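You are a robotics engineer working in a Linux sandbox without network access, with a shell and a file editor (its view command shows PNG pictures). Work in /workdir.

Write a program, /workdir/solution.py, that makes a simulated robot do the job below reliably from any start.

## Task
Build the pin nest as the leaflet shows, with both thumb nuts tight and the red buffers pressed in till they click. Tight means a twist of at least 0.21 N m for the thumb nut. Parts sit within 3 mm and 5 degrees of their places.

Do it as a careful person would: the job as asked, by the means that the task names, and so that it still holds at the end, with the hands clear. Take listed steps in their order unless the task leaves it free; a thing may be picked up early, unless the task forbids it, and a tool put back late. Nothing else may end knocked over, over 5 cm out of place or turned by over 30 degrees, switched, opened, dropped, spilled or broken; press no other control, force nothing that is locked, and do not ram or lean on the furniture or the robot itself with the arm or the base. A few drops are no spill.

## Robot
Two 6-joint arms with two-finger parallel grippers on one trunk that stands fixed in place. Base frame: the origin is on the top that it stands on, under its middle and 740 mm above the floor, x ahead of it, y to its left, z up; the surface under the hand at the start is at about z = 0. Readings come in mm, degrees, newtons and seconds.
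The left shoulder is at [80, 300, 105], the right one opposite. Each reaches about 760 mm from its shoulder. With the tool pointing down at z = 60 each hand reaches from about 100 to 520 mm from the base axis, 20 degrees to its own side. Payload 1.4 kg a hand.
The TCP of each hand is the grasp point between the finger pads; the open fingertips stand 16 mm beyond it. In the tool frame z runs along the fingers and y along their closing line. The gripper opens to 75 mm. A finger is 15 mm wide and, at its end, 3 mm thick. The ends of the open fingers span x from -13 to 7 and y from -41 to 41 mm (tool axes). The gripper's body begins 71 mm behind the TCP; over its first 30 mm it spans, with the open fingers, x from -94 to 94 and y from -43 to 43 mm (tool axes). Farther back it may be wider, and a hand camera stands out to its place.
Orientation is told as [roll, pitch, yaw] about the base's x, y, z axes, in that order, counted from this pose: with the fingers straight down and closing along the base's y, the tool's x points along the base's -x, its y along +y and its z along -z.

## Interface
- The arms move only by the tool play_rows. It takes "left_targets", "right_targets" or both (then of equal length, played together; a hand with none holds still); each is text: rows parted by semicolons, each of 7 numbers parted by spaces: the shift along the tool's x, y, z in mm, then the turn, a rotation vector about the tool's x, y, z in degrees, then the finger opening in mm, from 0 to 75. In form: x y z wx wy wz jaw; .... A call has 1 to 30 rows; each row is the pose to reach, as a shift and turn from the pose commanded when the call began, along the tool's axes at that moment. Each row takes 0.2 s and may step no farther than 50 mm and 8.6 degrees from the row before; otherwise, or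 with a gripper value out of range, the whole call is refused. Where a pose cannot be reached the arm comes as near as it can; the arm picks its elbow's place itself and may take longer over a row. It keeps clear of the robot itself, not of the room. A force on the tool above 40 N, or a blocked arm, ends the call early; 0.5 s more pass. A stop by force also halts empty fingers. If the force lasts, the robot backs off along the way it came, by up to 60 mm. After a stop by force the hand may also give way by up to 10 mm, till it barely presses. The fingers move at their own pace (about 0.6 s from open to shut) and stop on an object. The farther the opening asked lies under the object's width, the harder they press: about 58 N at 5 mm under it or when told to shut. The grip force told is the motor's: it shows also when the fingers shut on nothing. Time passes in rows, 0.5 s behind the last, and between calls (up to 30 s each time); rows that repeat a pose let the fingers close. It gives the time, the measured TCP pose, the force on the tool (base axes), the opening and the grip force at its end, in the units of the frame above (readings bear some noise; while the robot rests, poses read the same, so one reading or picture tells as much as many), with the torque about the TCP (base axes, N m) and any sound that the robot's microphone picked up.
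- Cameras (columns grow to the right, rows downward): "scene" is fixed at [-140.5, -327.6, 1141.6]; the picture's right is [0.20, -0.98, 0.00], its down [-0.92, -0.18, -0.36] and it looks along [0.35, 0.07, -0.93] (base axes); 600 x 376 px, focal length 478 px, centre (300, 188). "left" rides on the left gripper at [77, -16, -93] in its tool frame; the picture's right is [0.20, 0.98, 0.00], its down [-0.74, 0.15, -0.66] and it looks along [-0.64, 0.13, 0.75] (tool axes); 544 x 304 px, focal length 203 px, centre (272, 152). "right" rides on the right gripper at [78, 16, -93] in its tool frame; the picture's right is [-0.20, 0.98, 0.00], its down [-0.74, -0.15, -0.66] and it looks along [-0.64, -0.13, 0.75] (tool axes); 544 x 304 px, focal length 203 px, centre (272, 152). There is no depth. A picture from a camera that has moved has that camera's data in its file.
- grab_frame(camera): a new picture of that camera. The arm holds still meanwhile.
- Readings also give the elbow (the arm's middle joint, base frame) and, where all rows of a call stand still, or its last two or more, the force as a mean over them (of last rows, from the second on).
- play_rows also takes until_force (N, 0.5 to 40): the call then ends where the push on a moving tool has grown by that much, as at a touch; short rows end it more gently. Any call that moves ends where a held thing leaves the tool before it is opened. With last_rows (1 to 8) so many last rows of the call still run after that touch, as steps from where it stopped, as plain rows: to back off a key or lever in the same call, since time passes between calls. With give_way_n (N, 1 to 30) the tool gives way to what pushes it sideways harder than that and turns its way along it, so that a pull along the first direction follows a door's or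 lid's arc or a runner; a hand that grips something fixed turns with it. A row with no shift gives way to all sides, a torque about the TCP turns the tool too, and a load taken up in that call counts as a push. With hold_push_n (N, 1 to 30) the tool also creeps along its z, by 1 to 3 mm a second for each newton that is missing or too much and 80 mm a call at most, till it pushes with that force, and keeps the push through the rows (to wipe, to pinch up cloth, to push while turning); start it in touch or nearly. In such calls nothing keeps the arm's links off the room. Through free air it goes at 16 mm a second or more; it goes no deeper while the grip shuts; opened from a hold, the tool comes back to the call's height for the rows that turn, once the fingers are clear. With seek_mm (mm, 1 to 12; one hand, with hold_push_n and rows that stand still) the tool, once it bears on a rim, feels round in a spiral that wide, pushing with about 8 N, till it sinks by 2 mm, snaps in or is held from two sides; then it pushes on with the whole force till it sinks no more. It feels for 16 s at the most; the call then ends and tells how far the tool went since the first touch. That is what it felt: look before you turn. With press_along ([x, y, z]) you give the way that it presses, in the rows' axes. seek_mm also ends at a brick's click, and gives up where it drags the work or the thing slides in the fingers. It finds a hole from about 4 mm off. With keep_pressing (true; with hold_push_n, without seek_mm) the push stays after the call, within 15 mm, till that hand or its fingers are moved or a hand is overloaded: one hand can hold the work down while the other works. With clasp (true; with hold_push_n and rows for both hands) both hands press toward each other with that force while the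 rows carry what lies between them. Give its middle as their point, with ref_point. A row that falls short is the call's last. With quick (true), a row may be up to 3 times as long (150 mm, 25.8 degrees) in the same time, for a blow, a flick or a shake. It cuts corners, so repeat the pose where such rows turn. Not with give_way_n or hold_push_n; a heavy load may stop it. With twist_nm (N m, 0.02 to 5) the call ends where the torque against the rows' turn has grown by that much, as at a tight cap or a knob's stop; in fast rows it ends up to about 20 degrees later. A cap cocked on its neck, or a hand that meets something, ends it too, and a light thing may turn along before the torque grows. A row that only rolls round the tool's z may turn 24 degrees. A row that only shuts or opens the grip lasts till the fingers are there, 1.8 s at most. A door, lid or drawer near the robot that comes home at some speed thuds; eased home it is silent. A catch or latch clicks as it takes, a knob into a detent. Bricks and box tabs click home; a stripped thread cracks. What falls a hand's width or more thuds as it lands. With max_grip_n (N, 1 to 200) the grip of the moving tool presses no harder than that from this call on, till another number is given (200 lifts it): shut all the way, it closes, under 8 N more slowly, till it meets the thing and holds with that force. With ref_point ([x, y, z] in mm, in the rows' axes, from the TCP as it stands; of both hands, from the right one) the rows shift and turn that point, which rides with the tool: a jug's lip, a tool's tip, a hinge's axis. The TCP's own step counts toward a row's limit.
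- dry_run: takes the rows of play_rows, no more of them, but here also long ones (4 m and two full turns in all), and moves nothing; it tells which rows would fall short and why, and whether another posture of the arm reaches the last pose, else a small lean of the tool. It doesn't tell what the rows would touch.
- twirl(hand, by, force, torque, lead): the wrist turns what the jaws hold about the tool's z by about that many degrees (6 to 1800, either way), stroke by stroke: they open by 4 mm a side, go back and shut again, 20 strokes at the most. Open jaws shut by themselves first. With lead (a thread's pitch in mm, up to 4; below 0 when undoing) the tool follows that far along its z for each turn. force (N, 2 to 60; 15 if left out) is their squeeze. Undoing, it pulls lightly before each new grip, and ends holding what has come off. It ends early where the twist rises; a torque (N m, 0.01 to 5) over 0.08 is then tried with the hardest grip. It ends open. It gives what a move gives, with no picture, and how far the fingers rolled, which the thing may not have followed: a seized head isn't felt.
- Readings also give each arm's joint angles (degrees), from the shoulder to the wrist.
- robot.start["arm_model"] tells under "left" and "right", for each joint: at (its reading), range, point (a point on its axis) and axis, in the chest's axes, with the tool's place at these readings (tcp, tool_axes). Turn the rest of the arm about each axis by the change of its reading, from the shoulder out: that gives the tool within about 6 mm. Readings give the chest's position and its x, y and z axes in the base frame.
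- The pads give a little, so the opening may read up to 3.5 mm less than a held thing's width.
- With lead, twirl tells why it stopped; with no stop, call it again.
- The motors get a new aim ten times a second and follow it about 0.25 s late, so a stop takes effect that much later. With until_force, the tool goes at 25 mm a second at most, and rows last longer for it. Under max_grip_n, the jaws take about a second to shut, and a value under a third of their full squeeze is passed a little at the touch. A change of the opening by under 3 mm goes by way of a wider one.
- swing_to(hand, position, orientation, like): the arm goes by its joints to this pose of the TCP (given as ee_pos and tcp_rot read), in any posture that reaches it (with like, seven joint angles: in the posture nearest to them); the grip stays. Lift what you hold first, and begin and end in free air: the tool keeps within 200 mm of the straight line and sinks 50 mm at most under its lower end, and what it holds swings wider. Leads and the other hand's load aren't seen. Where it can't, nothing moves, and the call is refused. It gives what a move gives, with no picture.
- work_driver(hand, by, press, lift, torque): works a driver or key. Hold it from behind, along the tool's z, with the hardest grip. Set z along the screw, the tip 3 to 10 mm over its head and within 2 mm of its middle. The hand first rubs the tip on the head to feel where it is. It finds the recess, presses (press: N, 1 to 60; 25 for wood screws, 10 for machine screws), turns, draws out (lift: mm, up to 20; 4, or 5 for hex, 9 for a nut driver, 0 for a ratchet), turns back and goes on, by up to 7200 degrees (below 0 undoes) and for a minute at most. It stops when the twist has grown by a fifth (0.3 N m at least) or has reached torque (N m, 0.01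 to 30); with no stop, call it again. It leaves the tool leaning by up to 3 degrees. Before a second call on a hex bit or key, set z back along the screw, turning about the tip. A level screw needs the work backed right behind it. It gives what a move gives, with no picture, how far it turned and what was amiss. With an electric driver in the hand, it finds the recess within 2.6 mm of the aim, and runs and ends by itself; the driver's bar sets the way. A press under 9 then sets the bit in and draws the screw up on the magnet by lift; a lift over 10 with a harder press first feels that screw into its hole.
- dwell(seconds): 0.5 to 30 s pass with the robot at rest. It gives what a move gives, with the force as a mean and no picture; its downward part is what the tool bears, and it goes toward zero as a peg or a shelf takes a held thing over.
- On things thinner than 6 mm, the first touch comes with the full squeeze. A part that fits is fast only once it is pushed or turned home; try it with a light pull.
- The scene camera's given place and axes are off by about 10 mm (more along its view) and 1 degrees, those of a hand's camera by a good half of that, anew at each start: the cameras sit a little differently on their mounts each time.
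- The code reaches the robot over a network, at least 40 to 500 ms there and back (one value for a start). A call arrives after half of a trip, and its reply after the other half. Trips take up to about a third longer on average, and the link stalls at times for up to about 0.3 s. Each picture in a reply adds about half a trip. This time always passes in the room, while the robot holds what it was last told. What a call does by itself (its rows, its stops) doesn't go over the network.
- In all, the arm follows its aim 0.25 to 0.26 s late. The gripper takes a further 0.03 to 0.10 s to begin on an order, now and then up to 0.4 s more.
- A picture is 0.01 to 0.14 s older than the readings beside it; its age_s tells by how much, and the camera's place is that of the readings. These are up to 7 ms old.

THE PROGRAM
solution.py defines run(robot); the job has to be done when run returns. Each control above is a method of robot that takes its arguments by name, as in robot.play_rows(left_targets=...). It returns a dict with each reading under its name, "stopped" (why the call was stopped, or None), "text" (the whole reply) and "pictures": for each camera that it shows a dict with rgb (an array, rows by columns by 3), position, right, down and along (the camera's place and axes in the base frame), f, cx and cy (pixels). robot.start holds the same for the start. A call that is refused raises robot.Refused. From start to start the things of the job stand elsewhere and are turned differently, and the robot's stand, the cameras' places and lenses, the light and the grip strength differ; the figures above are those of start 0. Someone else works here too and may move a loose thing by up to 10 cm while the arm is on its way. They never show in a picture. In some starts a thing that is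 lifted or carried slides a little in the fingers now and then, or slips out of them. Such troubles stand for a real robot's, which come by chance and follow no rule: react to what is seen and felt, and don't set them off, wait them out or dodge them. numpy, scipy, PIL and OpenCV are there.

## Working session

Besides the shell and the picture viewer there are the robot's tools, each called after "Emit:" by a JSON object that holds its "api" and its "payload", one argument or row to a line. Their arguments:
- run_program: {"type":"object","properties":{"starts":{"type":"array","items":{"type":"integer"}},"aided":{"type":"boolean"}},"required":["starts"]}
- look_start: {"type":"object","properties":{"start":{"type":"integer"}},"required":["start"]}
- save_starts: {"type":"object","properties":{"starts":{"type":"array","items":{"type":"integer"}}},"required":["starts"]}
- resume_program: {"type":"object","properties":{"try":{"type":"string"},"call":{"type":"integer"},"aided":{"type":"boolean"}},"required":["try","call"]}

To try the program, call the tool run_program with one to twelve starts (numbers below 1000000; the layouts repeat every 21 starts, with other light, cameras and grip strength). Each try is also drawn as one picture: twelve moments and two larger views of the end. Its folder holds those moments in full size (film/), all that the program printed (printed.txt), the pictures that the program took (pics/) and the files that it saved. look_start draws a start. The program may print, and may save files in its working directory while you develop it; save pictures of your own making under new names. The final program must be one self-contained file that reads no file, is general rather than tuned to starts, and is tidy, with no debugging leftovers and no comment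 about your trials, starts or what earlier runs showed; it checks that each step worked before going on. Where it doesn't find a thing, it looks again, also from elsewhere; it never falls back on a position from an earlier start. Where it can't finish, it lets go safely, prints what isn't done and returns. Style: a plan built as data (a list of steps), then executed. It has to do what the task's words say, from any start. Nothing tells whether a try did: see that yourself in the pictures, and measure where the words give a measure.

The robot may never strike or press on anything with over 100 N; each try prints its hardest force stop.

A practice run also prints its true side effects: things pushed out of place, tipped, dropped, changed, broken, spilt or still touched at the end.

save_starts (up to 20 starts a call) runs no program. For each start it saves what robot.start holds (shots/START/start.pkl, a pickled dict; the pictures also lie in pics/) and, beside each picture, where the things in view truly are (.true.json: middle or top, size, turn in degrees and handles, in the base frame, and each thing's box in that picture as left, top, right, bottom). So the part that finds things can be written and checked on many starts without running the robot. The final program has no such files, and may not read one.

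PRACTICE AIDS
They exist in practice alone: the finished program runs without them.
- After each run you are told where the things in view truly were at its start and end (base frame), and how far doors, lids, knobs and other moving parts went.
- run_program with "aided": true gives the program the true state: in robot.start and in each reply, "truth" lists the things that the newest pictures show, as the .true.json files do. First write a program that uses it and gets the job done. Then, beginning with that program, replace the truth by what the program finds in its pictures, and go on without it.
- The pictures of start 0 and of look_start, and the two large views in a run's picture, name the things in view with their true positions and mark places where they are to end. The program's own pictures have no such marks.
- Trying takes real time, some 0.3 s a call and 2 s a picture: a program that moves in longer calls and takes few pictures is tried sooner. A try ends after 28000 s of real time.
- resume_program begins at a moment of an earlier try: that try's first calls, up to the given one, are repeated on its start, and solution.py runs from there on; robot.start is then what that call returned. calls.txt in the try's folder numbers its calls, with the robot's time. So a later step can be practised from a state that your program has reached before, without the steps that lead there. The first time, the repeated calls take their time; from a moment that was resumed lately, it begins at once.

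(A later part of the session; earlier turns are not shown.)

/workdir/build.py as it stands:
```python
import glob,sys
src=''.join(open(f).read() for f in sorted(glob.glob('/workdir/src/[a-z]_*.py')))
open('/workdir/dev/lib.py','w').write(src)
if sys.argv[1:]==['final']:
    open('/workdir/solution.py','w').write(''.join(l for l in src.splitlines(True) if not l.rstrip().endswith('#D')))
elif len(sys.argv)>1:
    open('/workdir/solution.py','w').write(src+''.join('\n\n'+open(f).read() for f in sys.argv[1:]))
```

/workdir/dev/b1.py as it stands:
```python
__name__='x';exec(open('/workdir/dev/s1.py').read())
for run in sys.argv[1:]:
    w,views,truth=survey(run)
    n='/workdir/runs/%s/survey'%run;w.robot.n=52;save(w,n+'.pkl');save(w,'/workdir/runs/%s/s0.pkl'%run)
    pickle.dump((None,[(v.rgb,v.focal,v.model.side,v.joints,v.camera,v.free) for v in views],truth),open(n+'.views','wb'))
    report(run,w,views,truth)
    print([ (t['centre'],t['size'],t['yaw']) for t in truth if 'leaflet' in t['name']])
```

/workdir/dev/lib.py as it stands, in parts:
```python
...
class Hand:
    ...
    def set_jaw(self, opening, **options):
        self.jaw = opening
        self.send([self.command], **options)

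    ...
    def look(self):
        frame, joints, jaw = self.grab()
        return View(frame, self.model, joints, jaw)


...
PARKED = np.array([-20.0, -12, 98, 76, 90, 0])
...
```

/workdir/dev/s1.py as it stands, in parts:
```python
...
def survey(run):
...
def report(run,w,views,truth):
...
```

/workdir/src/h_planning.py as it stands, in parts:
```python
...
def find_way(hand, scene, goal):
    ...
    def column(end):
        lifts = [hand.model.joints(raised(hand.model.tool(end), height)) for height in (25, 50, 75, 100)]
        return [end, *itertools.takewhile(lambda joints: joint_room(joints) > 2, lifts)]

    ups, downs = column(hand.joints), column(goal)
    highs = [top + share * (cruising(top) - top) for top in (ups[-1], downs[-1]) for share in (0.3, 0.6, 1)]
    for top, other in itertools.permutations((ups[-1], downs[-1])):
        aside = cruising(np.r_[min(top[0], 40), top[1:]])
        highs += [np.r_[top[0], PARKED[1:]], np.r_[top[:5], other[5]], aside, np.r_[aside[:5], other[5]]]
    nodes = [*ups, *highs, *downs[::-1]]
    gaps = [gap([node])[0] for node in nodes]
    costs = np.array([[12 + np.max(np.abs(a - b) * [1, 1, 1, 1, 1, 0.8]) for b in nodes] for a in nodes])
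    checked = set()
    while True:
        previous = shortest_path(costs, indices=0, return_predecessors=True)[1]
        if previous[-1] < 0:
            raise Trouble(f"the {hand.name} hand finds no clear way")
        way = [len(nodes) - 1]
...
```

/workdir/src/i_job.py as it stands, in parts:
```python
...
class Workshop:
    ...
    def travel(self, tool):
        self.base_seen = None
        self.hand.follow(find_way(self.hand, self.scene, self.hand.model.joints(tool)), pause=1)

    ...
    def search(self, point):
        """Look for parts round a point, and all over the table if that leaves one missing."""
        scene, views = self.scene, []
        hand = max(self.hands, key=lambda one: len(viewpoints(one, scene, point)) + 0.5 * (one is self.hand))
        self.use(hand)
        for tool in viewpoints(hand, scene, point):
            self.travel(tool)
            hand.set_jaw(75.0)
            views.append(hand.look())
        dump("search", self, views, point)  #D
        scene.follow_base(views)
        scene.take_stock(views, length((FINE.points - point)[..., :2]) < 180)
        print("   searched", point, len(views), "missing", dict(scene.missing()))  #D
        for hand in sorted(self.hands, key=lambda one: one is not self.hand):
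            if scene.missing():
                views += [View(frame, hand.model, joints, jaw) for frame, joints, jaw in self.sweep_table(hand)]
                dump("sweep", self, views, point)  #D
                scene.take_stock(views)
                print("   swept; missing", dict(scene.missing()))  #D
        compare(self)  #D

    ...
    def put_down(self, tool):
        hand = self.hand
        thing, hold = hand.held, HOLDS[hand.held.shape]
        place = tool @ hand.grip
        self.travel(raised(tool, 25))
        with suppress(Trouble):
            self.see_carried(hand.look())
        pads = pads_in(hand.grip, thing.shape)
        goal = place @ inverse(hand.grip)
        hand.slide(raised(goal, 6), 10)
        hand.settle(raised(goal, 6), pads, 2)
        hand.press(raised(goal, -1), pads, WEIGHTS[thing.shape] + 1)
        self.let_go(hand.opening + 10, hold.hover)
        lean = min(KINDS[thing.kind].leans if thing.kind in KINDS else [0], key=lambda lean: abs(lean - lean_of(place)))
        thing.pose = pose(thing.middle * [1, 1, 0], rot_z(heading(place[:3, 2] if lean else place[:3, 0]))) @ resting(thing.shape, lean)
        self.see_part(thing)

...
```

```bash
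cd /workdir && cat dev/w3.py dev/p3.py dev/off.py dev/sum.sh dev/lg.sh exp/e15.py && cat src/d_calibration.py && cat v/s1a.txt | tail -14
```

```text
exec(open('/workdir/dev/off.py').read())
for name in ('x0065','x0077'):
    w=get('037_start96/'+name+'.pkl');hand=w.hand;scene=w.scene
    print(name,hand.name,hand.joints,hand.tool[:3,3],hand.held)
    if hand.held: g=hand.model.joints(raised(seat_stance(hand,scene,PIN_SEATS[0],hand.grip).tool,78))
    else: 
        p=hand.tool[:3,3];g=hand.model.joints(viewpoints(hand,scene,p)[-1])
    load,jaw=hand.load(),max(hand.jaw,hand.opening)
    def who(j):
        p=hand.points(j,jaw,load)
        d={t.kind+str(t.place.round()):round(float(t.distance(p).min()),1) for t in scene.besides(hand.held)}
        h=scene.clutter[FINE.cells(p)];d['clutter']=np.min(np.where(h>0,p[:,2]-h,25))
        return sorted(d.items(),key=lambda k:k[1])[:2]
    for end in (hand.joints,g):
        for h in (0,50,100):
            j=hand.model.joints(raised(hand.model.tool(end),h));print('  ',h,j,round(joint_room(j)),who(j) if joint_room(j)>-50 else '')
    t=time.time()
    try: print(np.array(find_way(hand,scene,g)))
    except Trouble as e: print(e)
    print(time.time()-t)
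exec(open('/workdir/dev/off.py').read())
def plan(run):
    w=get(run+'/s0.pkl');sc=w.scene;out=[];t0=time.time()
    def go(hand,tool):
        g=hand.model.joints(tool);find_way(hand,sc,g);hand.reading=g;hand.play=np.zeros(6)
    def put(hand,tool): hand.reading=hand.model.joints(tool)
    for seat in SEATS:
        note=''
        try:
            for _ in range(4):
                hand,thing,tool=choose_part(w.hands,sc,seat)
                if hand is not w.hand: find_way(w.hand,sc,PARKED);w.hand.reading=PARKED.copy();w.hand=hand
                hold=HOLDS[thing.shape];hand.jaw=hold.opening;go(hand,raised(tool,hold.hover));put(hand,tool)
                hand.held,hand.grip=thing,inverse(tool)@thing.pose;hand.jaw=0;hand.reply=dict(hand.reply);hand.reply[hand.name+'_gripper_width']=hold.width
                note+=hand.name[0]+'%.0f'%tilt_in(hand.grip)+'C'*int(cramped(hand.side,tool))
                if thing.shape is PIN and abs(tilt_in(hand.grip))>48:
                    way=np.sign(tilt_in(hand.grip));go(hand,choose_swing(hand,sc,-40*way));hand.grip=grip_at(PIN,-9 if way>0 else 20,45);note+='S'
                st=seat_stance(hand,sc,seat,hand.grip)
                if st.tool is not None: break
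                tool=choose_relay(hand,w.hands,sc,seat);go(hand,raised(tool,25));thing.pose=tool@hand.grip;hand.held=None;put(hand,raised(tool,hold.hover));note+='>'
                if lean_of(thing.pose)<45: thing.pose=pose(thing.place*[1,1,0],rot_z(heading(thing.pose[:3,0])))
            go(hand,raised(st.tool,SAFE_HEIGHT-seat.rest));thing.pose=sc.place_of(seat);hand.held=None;sc.fitted[seat]=thing;put(hand,raised(st.tool,45))
            note+='(%.0f)'%st.cost
        except Trouble as t: note+='!!'+str(t);w.hand.held=None
        out.append(note)
    return ' '.join(out)+' t%.0f'%(time.time()-t0)
for run in sys.argv[1:]:
    so=sys.stdout;sys.stdout=io.StringIO()
    try: r=plan(run)
    finally: sys.stdout=so
    print(run,r,flush=True)
import sys,time
exec(open('/workdir/dev/lib.py').read());exec(open('/workdir/exp/dbg.py').read())
class R: start=None;Refused=Exception
def get(name): return restore(R,name)
def get_views(w,name):
    point,raw,*truth=pickle.load(open('/workdir/runs/'+name+'.views','rb'));views=[]
    for rgb,f,side,joints,camera,free in raw:
        v=View({'rgb':rgb,'f':f},[h for h in w.hands if h.side==side][0].model,joints,75);v.camera,v.free=camera,free;views.append(v)
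    return point,views,truth[0] if truth else []
#!/bin/bash
for r in "$@"; do echo "#### $r"; grep -v -E "^   (trim|settle|#|off by|width|grip|foot from|landed|lowered|nut height|stroke|twist|check|eased)|^$" /workdir/runs/$r/printed.txt | sed -E 's/([0-9]\.[0-9])[0-9]{3,}(e-[0-9]+)?/\1/g' | cut -c1-150; done
#!/bin/bash
# lg.sh RUN from to width
f=/workdir/runs/$1/log.txt; [ -f $f ] || f=/workdir/runs/$1/printed.txt
sed -n "/$2/,/$3/p" $f | grep -v -E "^   (trim|check|settle)|^$|^base" | sed -E 's/([0-9]\.[0-9])[0-9]{3,}(e-[0-9]+)?/\1/g' | cut -c1-${4:-130}
def run(robot):
    if robot.start['time']<1: return finish(begin(robot))
    w=restore(robot,'024_start1/s10.pkl');w.hand=w.hands[1];w.scene.note_seated();print([s.name for s in pending(w.scene)],[h.joints for h in w.hands]);finish(w)


# ---------------------------------------------------------------- calibration

BACKLASH = np.array([0.18, 0.06, 0.0, 0.08, 0.12, 0.2])
VIEW_DOUBT = spread(1.0, 1.0, 0.8, 0.2, 0.2, 0.2)
Sighting = namedtuple("Sighting", "view thing relative information")


class ArmModel:
    """Where an arm and its camera truly are for given joint readings.

    The terms are six joint offsets, the shift and tilt of the foot, the sag of four joints
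    and the step of the camera on its mount.
    """
    DEVIATIONS = np.array([1, 1, 2, 3, 2, 2.5, 10, 8, 5, 0.7, 0.7, 0.1, 0.25, 0.5, 1, 4, 4, 6, 0.5, 0.5, 0.5])

    def __init__(self, side, mount):
        self.side, self.told_mount, self.mount = side, mount, mount
        self.terms, self.deviations = np.zeros(21), self.DEVIATIONS.copy()

    def fit_mount(self, frames, jaw):
        """Find the camera on its mount from the outline of the fingers, which is the same in all frames."""
        grey = np.median([np.minimum(frame["rgb"].mean(2), 125) for frame in frames], 0)
        picture = Picture(np.dstack([grey] * 3), frames[0]["f"], self.told_mount, dark_inside=True)
        to_tcp = lever(-self.told_mount[:3, 3])
        fit = fit_outline([picture], Fingers(self.side, jaw), pose(), to_tcp @ spread(*self.DEVIATIONS[15:]) @ to_tcp.T,
                          (18, 14, 10, 6, 4, 3, 2, 2, 2))
        if fit.score > 0.6:
            self.mount = inverse(fit.pose) @ self.told_mount
            self.deviations[15:] = [0.1, 0.1, 0.1, 0.02, 0.02, 0.02]
        return fit.score > 0.6

    def foot(self, terms):
        return pose(arm_foot(self.side) + terms[6:9], rot_x(terms[9]) @ rot_y(terms[10])) @ pose(-arm_foot(self.side))

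    def bend(self, torques, terms):
        return terms[:6] + np.r_[0, terms[11:15], 0] * torques

    def tool(self, joints):
        bend = self.bend(weight_torques(self.side, joints), self.terms)
        return self.foot(self.terms) @ tool_at(self.side, joints + bend)

    def camera(self, joints):
        return self.tool(joints) @ nudged(self.mount, self.terms[15:])

    def joints(self, tool):
        """The readings at which the tool is truly at this pose."""
        true = joints_for(self.side, inverse(self.foot(self.terms)) @ tool)
        return true - self.bend(weight_torques(self.side, true - self.terms[:6]), self.terms)

    def camera_slopes(self, joints):
        """The camera's step per unit of each term."""
        camera, tool = self.camera(joints), self.tool(joints)
        by_joint = np.array([step_between(camera, self.camera(joints + 0.1 * row)) / 0.1 for row in np.eye(6)]).T
        by_foot = lever(camera[:3, 3] - arm_foot(self.side))[:, :5]
        by_sag = (by_joint * weight_torques(self.side, joints))[:, 1:5]
        return np.hstack([by_joint, by_foot, by_sag, np.kron(np.eye(2), tool[:3, :3])])


class View(Picture):
    """A hand camera's picture, tied to the joint readings it was taken at."""

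    def __init__(self, frame, model, joints, jaw):
        super().__init__(frame["rgb"], frame["f"], model.camera(joints))
        self.model, self.joints, self.error = model, joints, np.zeros(6)
        self.mask_gripper(model.side, model.tool(joints), jaw)

    def doubt_at(self, point, doubt=VIEW_DOUBT):
        """What the doubt in the camera's pose means for a thing at this point."""
        to_point = lever(point - self.eye)
        return to_point @ doubt @ to_point.T

    def sighting(self, thing, fit):
        floor = spread(0.3, 0.3, 0.5, 0.1, 0.1, 0.1)
        information = np.linalg.solve(np.eye(6) + fit.information @ floor, fit.information)
        return Sighting(self, thing, inverse(self.camera) @ fit.pose, information)


def resting_prior(thing):
    """What lying on the table says about a thing's pose: its step from there and the information on that."""
    axis = thing.pose[:3, 2]
    tilt = np.cross(UP, axis) / DEG
    height = KEEPER_REST if thing.shape is KEEPER else 0
    if lean_of(thing.pose) > 20:
        return np.zeros(6), np.linalg.inv(spread(30, 30, 5, 10, 10, 10))
    return np.r_[0, 0, thing.place[2] - height, tilt], np.linalg.inv(spread(100, 100, 0.3, 0.1, 0.1, 30))


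def adjust(models, sightings, rounds=4):
    """Fit the arms' terms, the views' own errors and the things' poses to all sightings at once."""
    views = list(dict.fromkeys(sighting.view for sighting in sightings))
    things = list(dict.fromkeys(sighting.thing for sighting in sightings))
    sizes = [21] * len(models) + [6] * (len(views) + len(things))
    slots = dict(zip([*models, *views, *things], np.split(np.arange(sum(sizes)), np.cumsum(sizes)[:-1])))
    for turn in range(rounds):
        normal, pull = np.zeros((sum(sizes), sum(sizes))), np.zeros(sum(sizes))

        def add(owners, slopes, miss, information):
            where = np.concatenate([slots[owner] for owner in owners])
            normal[np.ix_(where, where)] += slopes.T @ information @ slopes
            pull[where] -= slopes.T @ information @ miss

        for model in models:
            add([model], np.eye(21), model.terms, np.diag(model.deviations ** -2.0))
        for view in views:
            add([view], np.eye(6), view.error, np.linalg.inv(VIEW_DOUBT))
        for thing in things:
            add([thing], np.eye(6), *resting_prior(thing))
        camera_slopes = {view: view.model.camera_slopes(view.joints) for view in views}
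        for view, thing, relative, information in sightings:
            miss = step_between(thing.pose, view.camera @ relative)
            to_thing = lever(thing.place - view.eye)
            weight = 1 / (1 + miss @ information @ miss / 25) if turn else 1
            slopes = np.hstack([to_thing @ camera_slopes[view], to_thing, -np.eye(6)])
            add([view.model, view, thing], slopes, miss, weight * information)
        step = np.linalg.solve(normal, pull)
        for model in models:
            model.terms += step[slots[model]]
        for view in views:
            view.error = view.error + step[slots[view]]
            view.camera = nudged(view.model.camera(view.joints), view.error)
        for thing in things:
            thing.pose = nudged(thing.pose, step[slots[thing]])
036_start76 off [ 1.  3. -0.] missing {} [] lowest [(0.68, 'steel pin', 1), (0.69, 'steel pin', 2), (0.71, 'brass pin', 2)] far 3
[]
036_start77 off [ 6.  0. -0.] missing {} [] lowest [(0.71, 'steel pin', 2), (0.73, 'steel pin', 1), (0.73, 'steel pin', 1)] far 2
[]
036_start78 off [-0. -2. -0.] missing {} [] lowest [(0.67, 'steel pin', 2), (0.7, 'steel pin', 2), (0.71, 'steel pin', 1)] far 3
[]
036_start80 off [ 2.  1. -0.] missing {} [] lowest [(0.64, 'steel pin', 2), (0.71, 'steel pin', 1), (0.71, 'steel pin', 1)] far 2
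[]
036_start81 off [ 2. -1. -0.] missing {} [] lowest [(0.66, 'steel pin', 2), (0.67, 'steel pin', 1), (0.69, 'steel pin', 0)] far 2
[]
036_start82 off [-11.   0.  -0.] missing {} [] lowest [(0.7, 'steel pin', 0), (0.7, 'steel pin', 1), (0.73, 'steel pin', 1)] far 2
[]
036_start83 off [ 9.  3. -0.] missing {} [] lowest [(0.66, 'steel pin', 4), (0.66, 'steel pin', 4), (0.68, 'steel pin', 2)] far 7
[([596.0, -294.0, 133.0], [420.0, 193.0, 265.0], -89.0)]
```

```bash
cd /workdir && python3 build.py && python3 dev/w3.py; ls runs/035_start63 runs/036_start75 | head -30; timeout 500 python3 dev/p3.py 035_start63 035_start69 035_start72 035_start74 036_start75 036_start76
```

```text
x0065 left [115.39 -14.27 133.53  57.43  90.73 -33.81] [ 26.87 148.15  48.26] <__main__.Thing object at 0x7fde9c79bcb0>
   0 [115.39 -14.27 133.53  57.43  90.73 -33.81] 31 [('mast[0. 0. 0.]', 20.2), ('clutter', np.float64(25.0))]
   50 [115.3  -16.6  123.63  69.65  90.73 -33.9 ] 18 [('mast[0. 0. 0.]', 20.2), ('clutter', np.float64(25.0))]
   100 [115.21 -16.48 112.17  80.99  90.73 -33.99] 7 [('mast[0. 0. 0.]', 20.2), ('clutter', np.float64(25.0))]
   0 [51.94 18.96 80.31 77.87 89.63  8.08] 10 [('clutter', np.float64(25.0)), ('arm[ 60. 300.   0.]', 29.8)]
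   50 [51.84 20.98 66.01 90.16 89.63  7.97] -2 [('clutter', np.float64(25.0)), ('arm[ 60. 300.   0.]', 29.8)]
   100 [ 51.74  27.35  44.21 105.6   89.64   7.87] -18 [('clutter', np.float64(25.0)), ('stud[259. -43.  18.]', 34.1)]
the left hand finds no clear way
3.059030294418335
x0077 left [75.18 15.33 89.43 71.15 89.5  25.97] [129.36   2.51 108.33] None
   0 [75.18 15.33 89.43 71.15 89.5  25.97] 17 [('mast[0. 0. 0.]', 20.2), ('brass pin[131.  -2.   1.]', 24.1)]
   50 [75.08 15.97 77.19 82.74 89.5  25.87] 5 [('mast[0. 0. 0.]', 20.2), ('clutter', np.float64(25.0))]
   100 [74.98 19.48 60.67 95.77 89.5  25.77] -8 [('mast[0. 0. 0.]', 20.2), ('clutter', np.float64(25.0))]
   0 [79.02 16.03 86.79 72.68 90.56  2.5 ] 15 [('clutter', np.float64(25.0)), ('arm[ 60. 300.   0.]', 29.8)]
   50 [78.92 17.09 73.97 84.44 90.56  2.41] 4 [('clutter', np.float64(25.0)), ('arm[ 60. 300.   0.]', 29.8)]
   100 [78.83 21.3  56.22 97.99 90.56  2.31] -10 [('clutter', np.float64(25.0)), ('sleeve[123. -83.   1.]', 29.8)]
[[79.02 16.03 86.79 72.68 90.56  2.5 ]]
0.021772146224975586
runs/035_start63:
calls.txt
film
film.png
pics
printed.txt
s0.pkl
solution.py
survey.pkl
survey.views
tape.pkl

runs/036_start75:
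calls.txt
film
film.png
pics
printed.txt
s0.pkl
solution.py
survey.pkl
survey.views
tape.pkl
035_start63 r0(7) r-0(9) r-0(8) r-0(9) r-10(14) r10(18) r20(14) r-0(22) r-0(22) r0(16) r-0(19) r0C(19) r0(15) r-0(15) t41
035_start69 l10(7) l10(9) l10(11) l20(8) r20(12) l-0(22) l20(14) r-0(23) r20(26) r-0(12) r0(20) l0(20) r0(15) r10(21) t25
035_start72 r20(6) r-0(7) r-0(8) r-0(10) r-0(16) r20(13) l30(15) r-0(22) r0(22) r-0(9) r0(19) r-0(19) r0(14) r0(14) t31
035_start74 l-0(23) r10(8) l10(12) l20(8) l20(14) l10(19) l10C(21) r-0(23) l-0(24) r-0(11) r0(19) r0>l-0(20) r-0(15) l0(16) t43
036_start75 l0(8) l-0(11) l0(9) l10(6) l119S(16) l-0C(16) l0C(16) r0(24) l-0(22) r-0(12) r-0(21) r-20>l-0(19) r0(16) l-0(14) t54
036_start76 l10(6) l-0(12) l0(10) l10(7) l0(12) l-0(17) l20(15) r-0(29) l20(25) r10(10) l-0(21) l0(19) l-0(17) l-0(15) t31
```

```bash
cd /workdir && python3 - <<'E'
import re
p='src/h_planning.py';s=open(p).read()
s=s.replace("""        highs += [np.r_[top[0], PARKED[1:]], np.r_[top[:5], other[5]], aside, np.r_[aside[:5], other[5]]]
""","""        highs += [np.r_[top[0], PARKED[1:]], np.r_[top[:5], other[5]], aside, np.r_[aside[:5], other[5]],
                  np.r_[other[0], top[1:]], np.r_[min(top[0], 65), top[1:]]]
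""")
open(p,'w').write(s)
p='src/i_job.py';s=open(p).read()
s=s.replace("""            self.travel(tool)
            hand.set_jaw(75.0)
            views.append(hand.look())
""","""            with suppress(Trouble):
                self.travel(tool)
                hand.set_jaw(75.0)
                views.append(hand.look())
""")
open(p,'w').write(s)
E
cat > exp/quiet.py <<'E'
import builtins
LOG=open('log.txt','a')
def print(*a,**k):
    builtins.print(*a,**k,file=LOG,flush=True)
    s=str(a[0]) if a else ''
    if s.startswith(('LEFT','Traceback','missing')) or ': ' in s and s[0]!=' ': builtins.print(*a)
E
sed -i 's#/workdir/runs/$r/printed.txt#$( [ -f /workdir/runs/$r/log.txt ] \&\& echo /workdir/runs/$r/log.txt || echo /workdir/runs/$r/printed.txt)#' dev/sum.sh; cat dev/sum.sh
python3 build.py exp/dbg.py exp/quiet.py exp/e6.py && python3 dev/w3.py | grep -v "^   [0-9]"; pkill -f dev/b1.py; for r in 036_start77 036_start78 036_start80 036_start81 036_start82 036_start83; do ls runs/$r/s0.pkl; done; timeout 400 python3 dev/p3.py 036_start77 036_start78 036_start80 & timeout 400 python3 dev/p3.py 036_start81 036_start82 036_start83; wait
```

```text
#!/bin/bash
for r in "$@"; do echo "#### $r"; grep -v -E "^   (trim|settle|#|off by|width|grip|foot from|landed|lowered|nut height|stroke|twist|check|eased)|^$" $( [ -f /workdir/runs/$r/log.txt ] && echo /workdir/runs/$r/log.txt || echo /workdir/runs/$r/printed.txt) | sed -E 's/([0-9]\.[0-9])[0-9]{3,}(e-[0-9]+)?/\1/g' | cut -c1-150; done
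x0065 left [115.39 -14.27 133.53  57.43  90.73 -33.81] [ 26.87 148.15  48.26] <__main__.Thing object at 0x7f3c051cfcb0>
[[115.21 -16.48 112.17  80.99  90.73 -33.99]
 [115.21 -16.48 112.17  80.99  90.73   8.03]
 [ 65.   -16.48 112.17  80.99  90.73 -33.99]
 [ 51.89  19.61  73.72  83.82  89.63   8.03]
 [ 51.94  18.96  80.31  77.86  89.63   8.08]]
3.2277991771698
x0077 left [75.18 15.33 89.43 71.15 89.5  25.97] [129.36   2.51 108.33] None
[[79.02 16.03 86.79 72.68 90.56  2.5 ]]
0.028052091598510742
runs/036_start77/s0.pkl
runs/036_start78/s0.pkl
runs/036_start80/s0.pkl
runs/036_start81/s0.pkl
runs/036_start82/s0.pkl
runs/036_start83/s0.pkl
036_start81 l10(10) r10(7) r10(9) l20(8) r20(13) l20(14) l20(14) r0(23) r-0(32) r0(12) r-0(19) r-0C(27) r0(15) r-0(22) t36
036_start77 r10(6) r-0(10) r-0(9) r10(9) r30(15) r-20(21) r112S(19) r-0(22) r-0(22) r-0(16) r-0(19) r0(19) r0(15) r0(15) t50
036_start82 l10(6) l0(11) l0(9) l-0(10) l-0(11) l-0(17) l20(15) r0(26) l-0(22) r0(14) r0(20) l-0(19) l0(16) l20(21) t44
036_start78 r10(6) r10(7) r10(8) r20(15) r38(10) r-112S(11) l-10C(25) r0(22) r-0(25) r-0(10) r-0(19) r-0(20) r-0(15) r-0(17) t44
036_start83 r30(7) r-0(10) r10(7) r10(12) r20(14) r38(9) l30(15) r-0(23) r0(24) r0(11) r-0(20) r0(20) r-0(15) r-0C(16) t46
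036_start80 l38(6) r0(8) r0(9) r-0(11) r20(14) r30(10) r-10(19) r0(22) r-0(21) r-0(10) r0(19) r0(19) r-0(15) r-0(15) t42
```

Emit:
{"api": "run_program", "payload": {
  "starts": [106,107,108,109,111,112,113,114,116,118,121,122],
  "aided": true
}}

```text
start 106: the simulator could not run this start; take another

start 107: the simulator could not run this start; take another

start 108: the simulator could not run this start; take another

start 109: the simulator could not run this start; take another

start 111: the program ran to its end; ended at 1114 s after 535 calls; force stops 0; side effects: none; picture: runs/038_start111/film.png
truly, at the start (base frame, mm): brass datum pin middle [223.0, 155.0, 35.0], turned -178.0 degrees; steel nest pin middle [416.0, 106.0, 35.0], turned -124.0 degrees; steel nest pin middle [480.0, 341.0, 35.0], turned 146.0 degrees; steel nest pin middle [455.0, 279.0, 35.0], turned -6.0 degrees; steel nest pin middle [122.0, 174.0, 35.0], turned -124.0 degrees; steel nest pin middle [192.0, 98.0, 35.0], turned 173.0 degrees; steel nest pin middle [428.0, -88.0, 35.0], turned 118.0 degrees; keeper plate middle [382.0, -245.0, 20.0], turned -92.0 degrees; spacer sleeve middle [460.0, -191.0, 6.0], turned 160.0 degrees; spacer sleeve middle [198.0, -403.0, 6.0], turned -14.0 degrees; thumb nut middle [216.0, -150.0, 8.0], turned 49.0 degrees; push-in buffer middle [292.0, -241.0, 15.0], turned -176.0 degrees; thumb nut middle [151.0, -37.0, 8.0], turned -28.0 degrees; push-in buffer middle [273.0, -174.0, 15.0], turned 43.0 degrees; plate rest middle [382.0, -245.0, 8.0], turned -92.0 degrees; pin holder middle [300.0, 260.0, 9.0], turned -90.0 degrees
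truly, at the end (base frame, mm): brass datum pin middle [310.0, 0.0, 41.0], turned -133.0 degrees; steel nest pin middle [346.0, -21.0, 41.0], turned -155.0 degrees; steel nest pin middle [274.0, 21.0, 41.0], turned 169.0 degrees; steel nest pin middle [346.0, 21.0, 41.0], turned -9.0 degrees; steel nest pin middle [274.0, -21.0, 41.0], turned 101.0 degrees; steel nest pin middle [310.0, 41.0, 41.0], turned 146.0 degrees; steel nest pin middle [310.0, -42.0, 41.0], turned 147.0 degrees; keeper plate middle [310.0, 0.0, 34.0], turned 90.0 degrees; thumb nut middle [310.0, -95.0, 45.0], turned 131.0 degrees; push-in buffer middle [263.0, 94.0, 23.0], turned -55.0 degrees; thumb nut middle [310.0, 95.0, 46.0], turned -18.0 degrees; push-in buffer middle [263.0, -94.0, 23.0], turned 15.0 degrees; buffer holder middle [245.0, -335.0, 8.0], turned -90.0 degrees; pin holder middle [300.0, 260.0, 9.0], turned -90.0 degrees; plate rest middle [382.0, -245.0, 8.0], turned -92.0 degrees; green cap box middle [180.0, -740.0, 22.0], turned -85.0 degrees
missing {}
steel pin 6 in its hole: stopped in row 9 (left hand): the held thing left the tool; the commanded pose is now the measured one
LEFT [] real 2130

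start 112: the simulator could not run this start; take another

start 113: the simulator could not run this start; take another

start 114: the simulator could not run this start; take another

start 116: the simulator could not run this start; take another

start 118: the simulator could not run this start; take another

start 121: the simulator could not run this start; take another

start 122: the simulator could not run this start; take another
```

```bash
cd /workdir; ls -d runs/038*; for d in runs/038*; do echo $d $(ls $d | wc -l) $(tail -1 $d/log.txt 2>/dev/null | cut -c1-100); done; free -m; cat /sys/fs/cgroup/memory.max /sys/fs/cgroup/memory.events 2>/dev/null; df -h /workdir | tail -1; ps aux --sort=-rss | head -5 | cut -c1-200
```

```text
runs/038_start106
runs/038_start107
runs/038_start108
runs/038_start109
runs/038_start111
runs/038_start112
runs/038_start113
runs/038_start114
runs/038_start116
runs/038_start118
runs/038_start121
runs/038_start122
runs/038_start106 4 check keeper [ 397.44 -146.52 19.98] 7 0.96 [-0.05 0.01 0.05]
runs/038_start107 4 check keeper [ 406.64 -378.71 19.94] 5 0.96 [ 0.02 -0. -0.01]
runs/038_start108 4 check keeper [ 397.76 -616.25 19.97] 5 0.91 [ 0.05 -0.03 -0.11]
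runs/038_start109 4 check keeper [ 373.7 -352.42 19.93] 6 0.96 [ 0.01 0.02 -0.05]
runs/038_start111 230 LEFT [] real 2130
runs/038_start112 4 check keeper [ 394.05 -462.56 19.96] 5 0.93 [ 0.01 0.04 -0.03]
runs/038_start113 4 check keeper [379.26 -64.37 19.87] 7 0.91 [ 0.04 0.08 -0.06]
runs/038_start114 4 check keeper [ 373.1 -460.88 20.05] 6 0.94 [ 0.05 -0.01 -0.11]
runs/038_start116 4 check keeper [ 411.77 -288.62 19.91] 7 0.96 [-0. 0.02 0.05]
runs/038_start118 4 check keeper [ 406.55 -192.42 19.89] 7 0.95 [ 0. 0.01 -0.04]
runs/038_start121 4 check keeper [ 396.42 -316.63 19.91] 7 0.96 [ 0.03 0.02 -0.06]
runs/038_start122 4 check keeper [ 384.04 -442.95 19.97] 7 0.95 [ 0.05 0.01 -0.06]
               total        used        free      shared  buff/cache   available
Mem:            3984         328        3695          13         170        3656
Swap:              0           0           0
/dev/vda        252G  5.0G   77G   7% /
USER       PID %CPU %MEM    VSZ   RSS TTY      STAT START   TIME COMMAND
root         1  0.3  0.3  66804 14056 ?        S<Ll Dec22   1:52 /process_api --firecracker-init --addr 0.0.0.0:2024 --max-ws-buffer-size 32768 --block-local-connections --log-vsock-port 5002 --contro
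agent    22433  0.0  0.1   7112  4220 ?        R    08:52   0:00 ps aux --sort=-rss
agent    22435  0.0  0.0   7696  3376 ?        S    08:52   0:00 cut -c1-200
```

```bash
cd /workdir && grep -m2 "^==" runs/038_start111/log.txt; for d in runs/038_start1{06,07,11,22}; do ls -l --time-style=full-iso $d | head -8 | awk '{print $5,$7,$9}' | tr '\n' ';'; echo; done; cat runs/038_start106/printed.txt | tail -3; tail -3 runs/038_start106/calls.txt; cat > dev/m1.py <<'E'
__name__='x';exec(open('/workdir/dev/s1.py').read())
import resource,cProfile,pstats
def rss(): return resource.getrusage(resource.RUSAGE_SELF).ru_maxrss//1024
print('base',rss())
pr=cProfile.Profile();pr.enable();t=time.time();c=time.process_time()
w,views,truth=survey(sys.argv[1]);pr.disable();print('time',time.time()-t,'cpu',time.process_time()-c,'rss',rss())
pstats.Stats(pr).sort_stats('cumtime').print_stats(32)
report(sys.argv[1],w,views,truth)
E
python3 dev/m1.py 036_start77 | cut -c1-140
```

```text
== brass pin in the middle hole  t 90.9 call 52 real 695
== steel pin 1 in its hole  t 129.4 call 72 real 736
  ;69 08:15:00.217093787 log.txt;4096 08:14:31.113514265 pics;0 08:13:21.271460458 printed.txt;109834 08:13:20.734718130 solution.py;
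  ;69 08:14:46.477093284 log.txt;4096 08:14:27.511998980 pics;0 08:13:21.413048200 printed.txt;109834 08:13:20.897047290 solution.py;
  ;3354158 08:25:37.958615308 c0072.pkl;3354251 08:26:17.653118546 c0093.pkl;3354330 08:27:09.677387581 c0116.pkl;3354421 08:27:55.729122131 c0137.pkl;3354629 08:28:46.909124002 c0160.pkl;3354754 08:29:38.017639799 c0181.pkl;3354657 08:30:23.525127533 c0205.pkl;
  ;69 08:16:20.309096714 log.txt;4096 08:15:04.144013116 pics;0 08:13:56.583271893 printed.txt;109834 08:13:56.051217895 solution.py;
base 162
time 59.3344931602478 cpu 57.685088685 rss 387
         16974120 function calls (16973690 primitive calls) in 59.332 seconds

   Ordered by: cumulative time
   List reduced from 468 to 32 due to restriction <32>

   ncalls  tottime  percall  cumtime  percall filename:lineno(function)
        1    0.000    0.000   59.334   59.334 <string>:10(survey)
        1    0.000    0.000   59.304   59.304 <string>:1681(look_round)
        1    0.000    0.000   46.404   46.404 <string>:13(ts)
        1    0.000    0.000   46.404   46.404 <string>:1036(take_stock)
        1    0.076    0.076   43.296   43.296 <string>:889(find_parts)
        6    0.331    0.055   30.754    5.126 <string>:834(sweep)
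    20670    5.438    0.000   29.678    0.001 <string>:457(shifted_scores)
    25757    1.448    0.000   16.218    0.001 <string>:425(contour)
        1    0.000    0.000   11.192   11.192 <string>:966(calibrate)
    25063    1.583    0.000   10.501    0.000 <string>:240(edges)
        1    0.001    0.001    9.871    9.871 <string>:735(find_plates)
       72    0.001    0.000    9.869    0.137 <string>:702(spot_plate)
       72    0.147    0.002    9.505    0.132 <string>:684(plate_guess)
    91806    6.398    0.000    9.478    0.000 <string>:403(project)
     2160    8.675    0.004    8.675    0.004 {filter2D}
   181518    1.898    0.000    8.455    0.000 <string>:190(line_points)
     1457    0.352    0.000    8.389    0.006 <string>:491(fit_outline)
       13    0.201    0.015    8.006    0.616 <string>:807(fused)
      384    2.020    0.005    7.919    0.021 <string>:671(seen_by)
   522624    1.831    0.000    6.128    0.000 <string>:84(length)
     5087    0.683    0.000    5.655    0.001 <string>:437(outline)
      184    0.015    0.000    4.805    0.026 <string>:877(judge)
   142155    0.104    0.000    3.943    0.000 {method 'clip' of 'numpy.ndarray' objects}
   726597    3.753    0.000    3.753    0.000 {method 'reduce' of 'numpy.ufunc' objects}
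   132231    3.459    0.000    3.459    0.000 <string>:55(into)
        1    0.001    0.001    3.046    3.046 <string>:1018(find_in_seats)
    30893    0.936    0.000    2.826    0.000 <string>:237(distance)
    38019    1.486    0.000    2.458    0.000 <string>:220(distance)
   243864    0.711    0.000    2.432    0.000 <string>:88(unit)


036_start77 off [ 6.  0. -0.] missing {} [] lowest [(0.71, 'steel pin', 2), (0.73, 'steel pin', 1), (0.73, 'steel pin', 1)] far 2tail: cannot open 'runs/038_start106/calls.txt' for reading: No such file or directory
```

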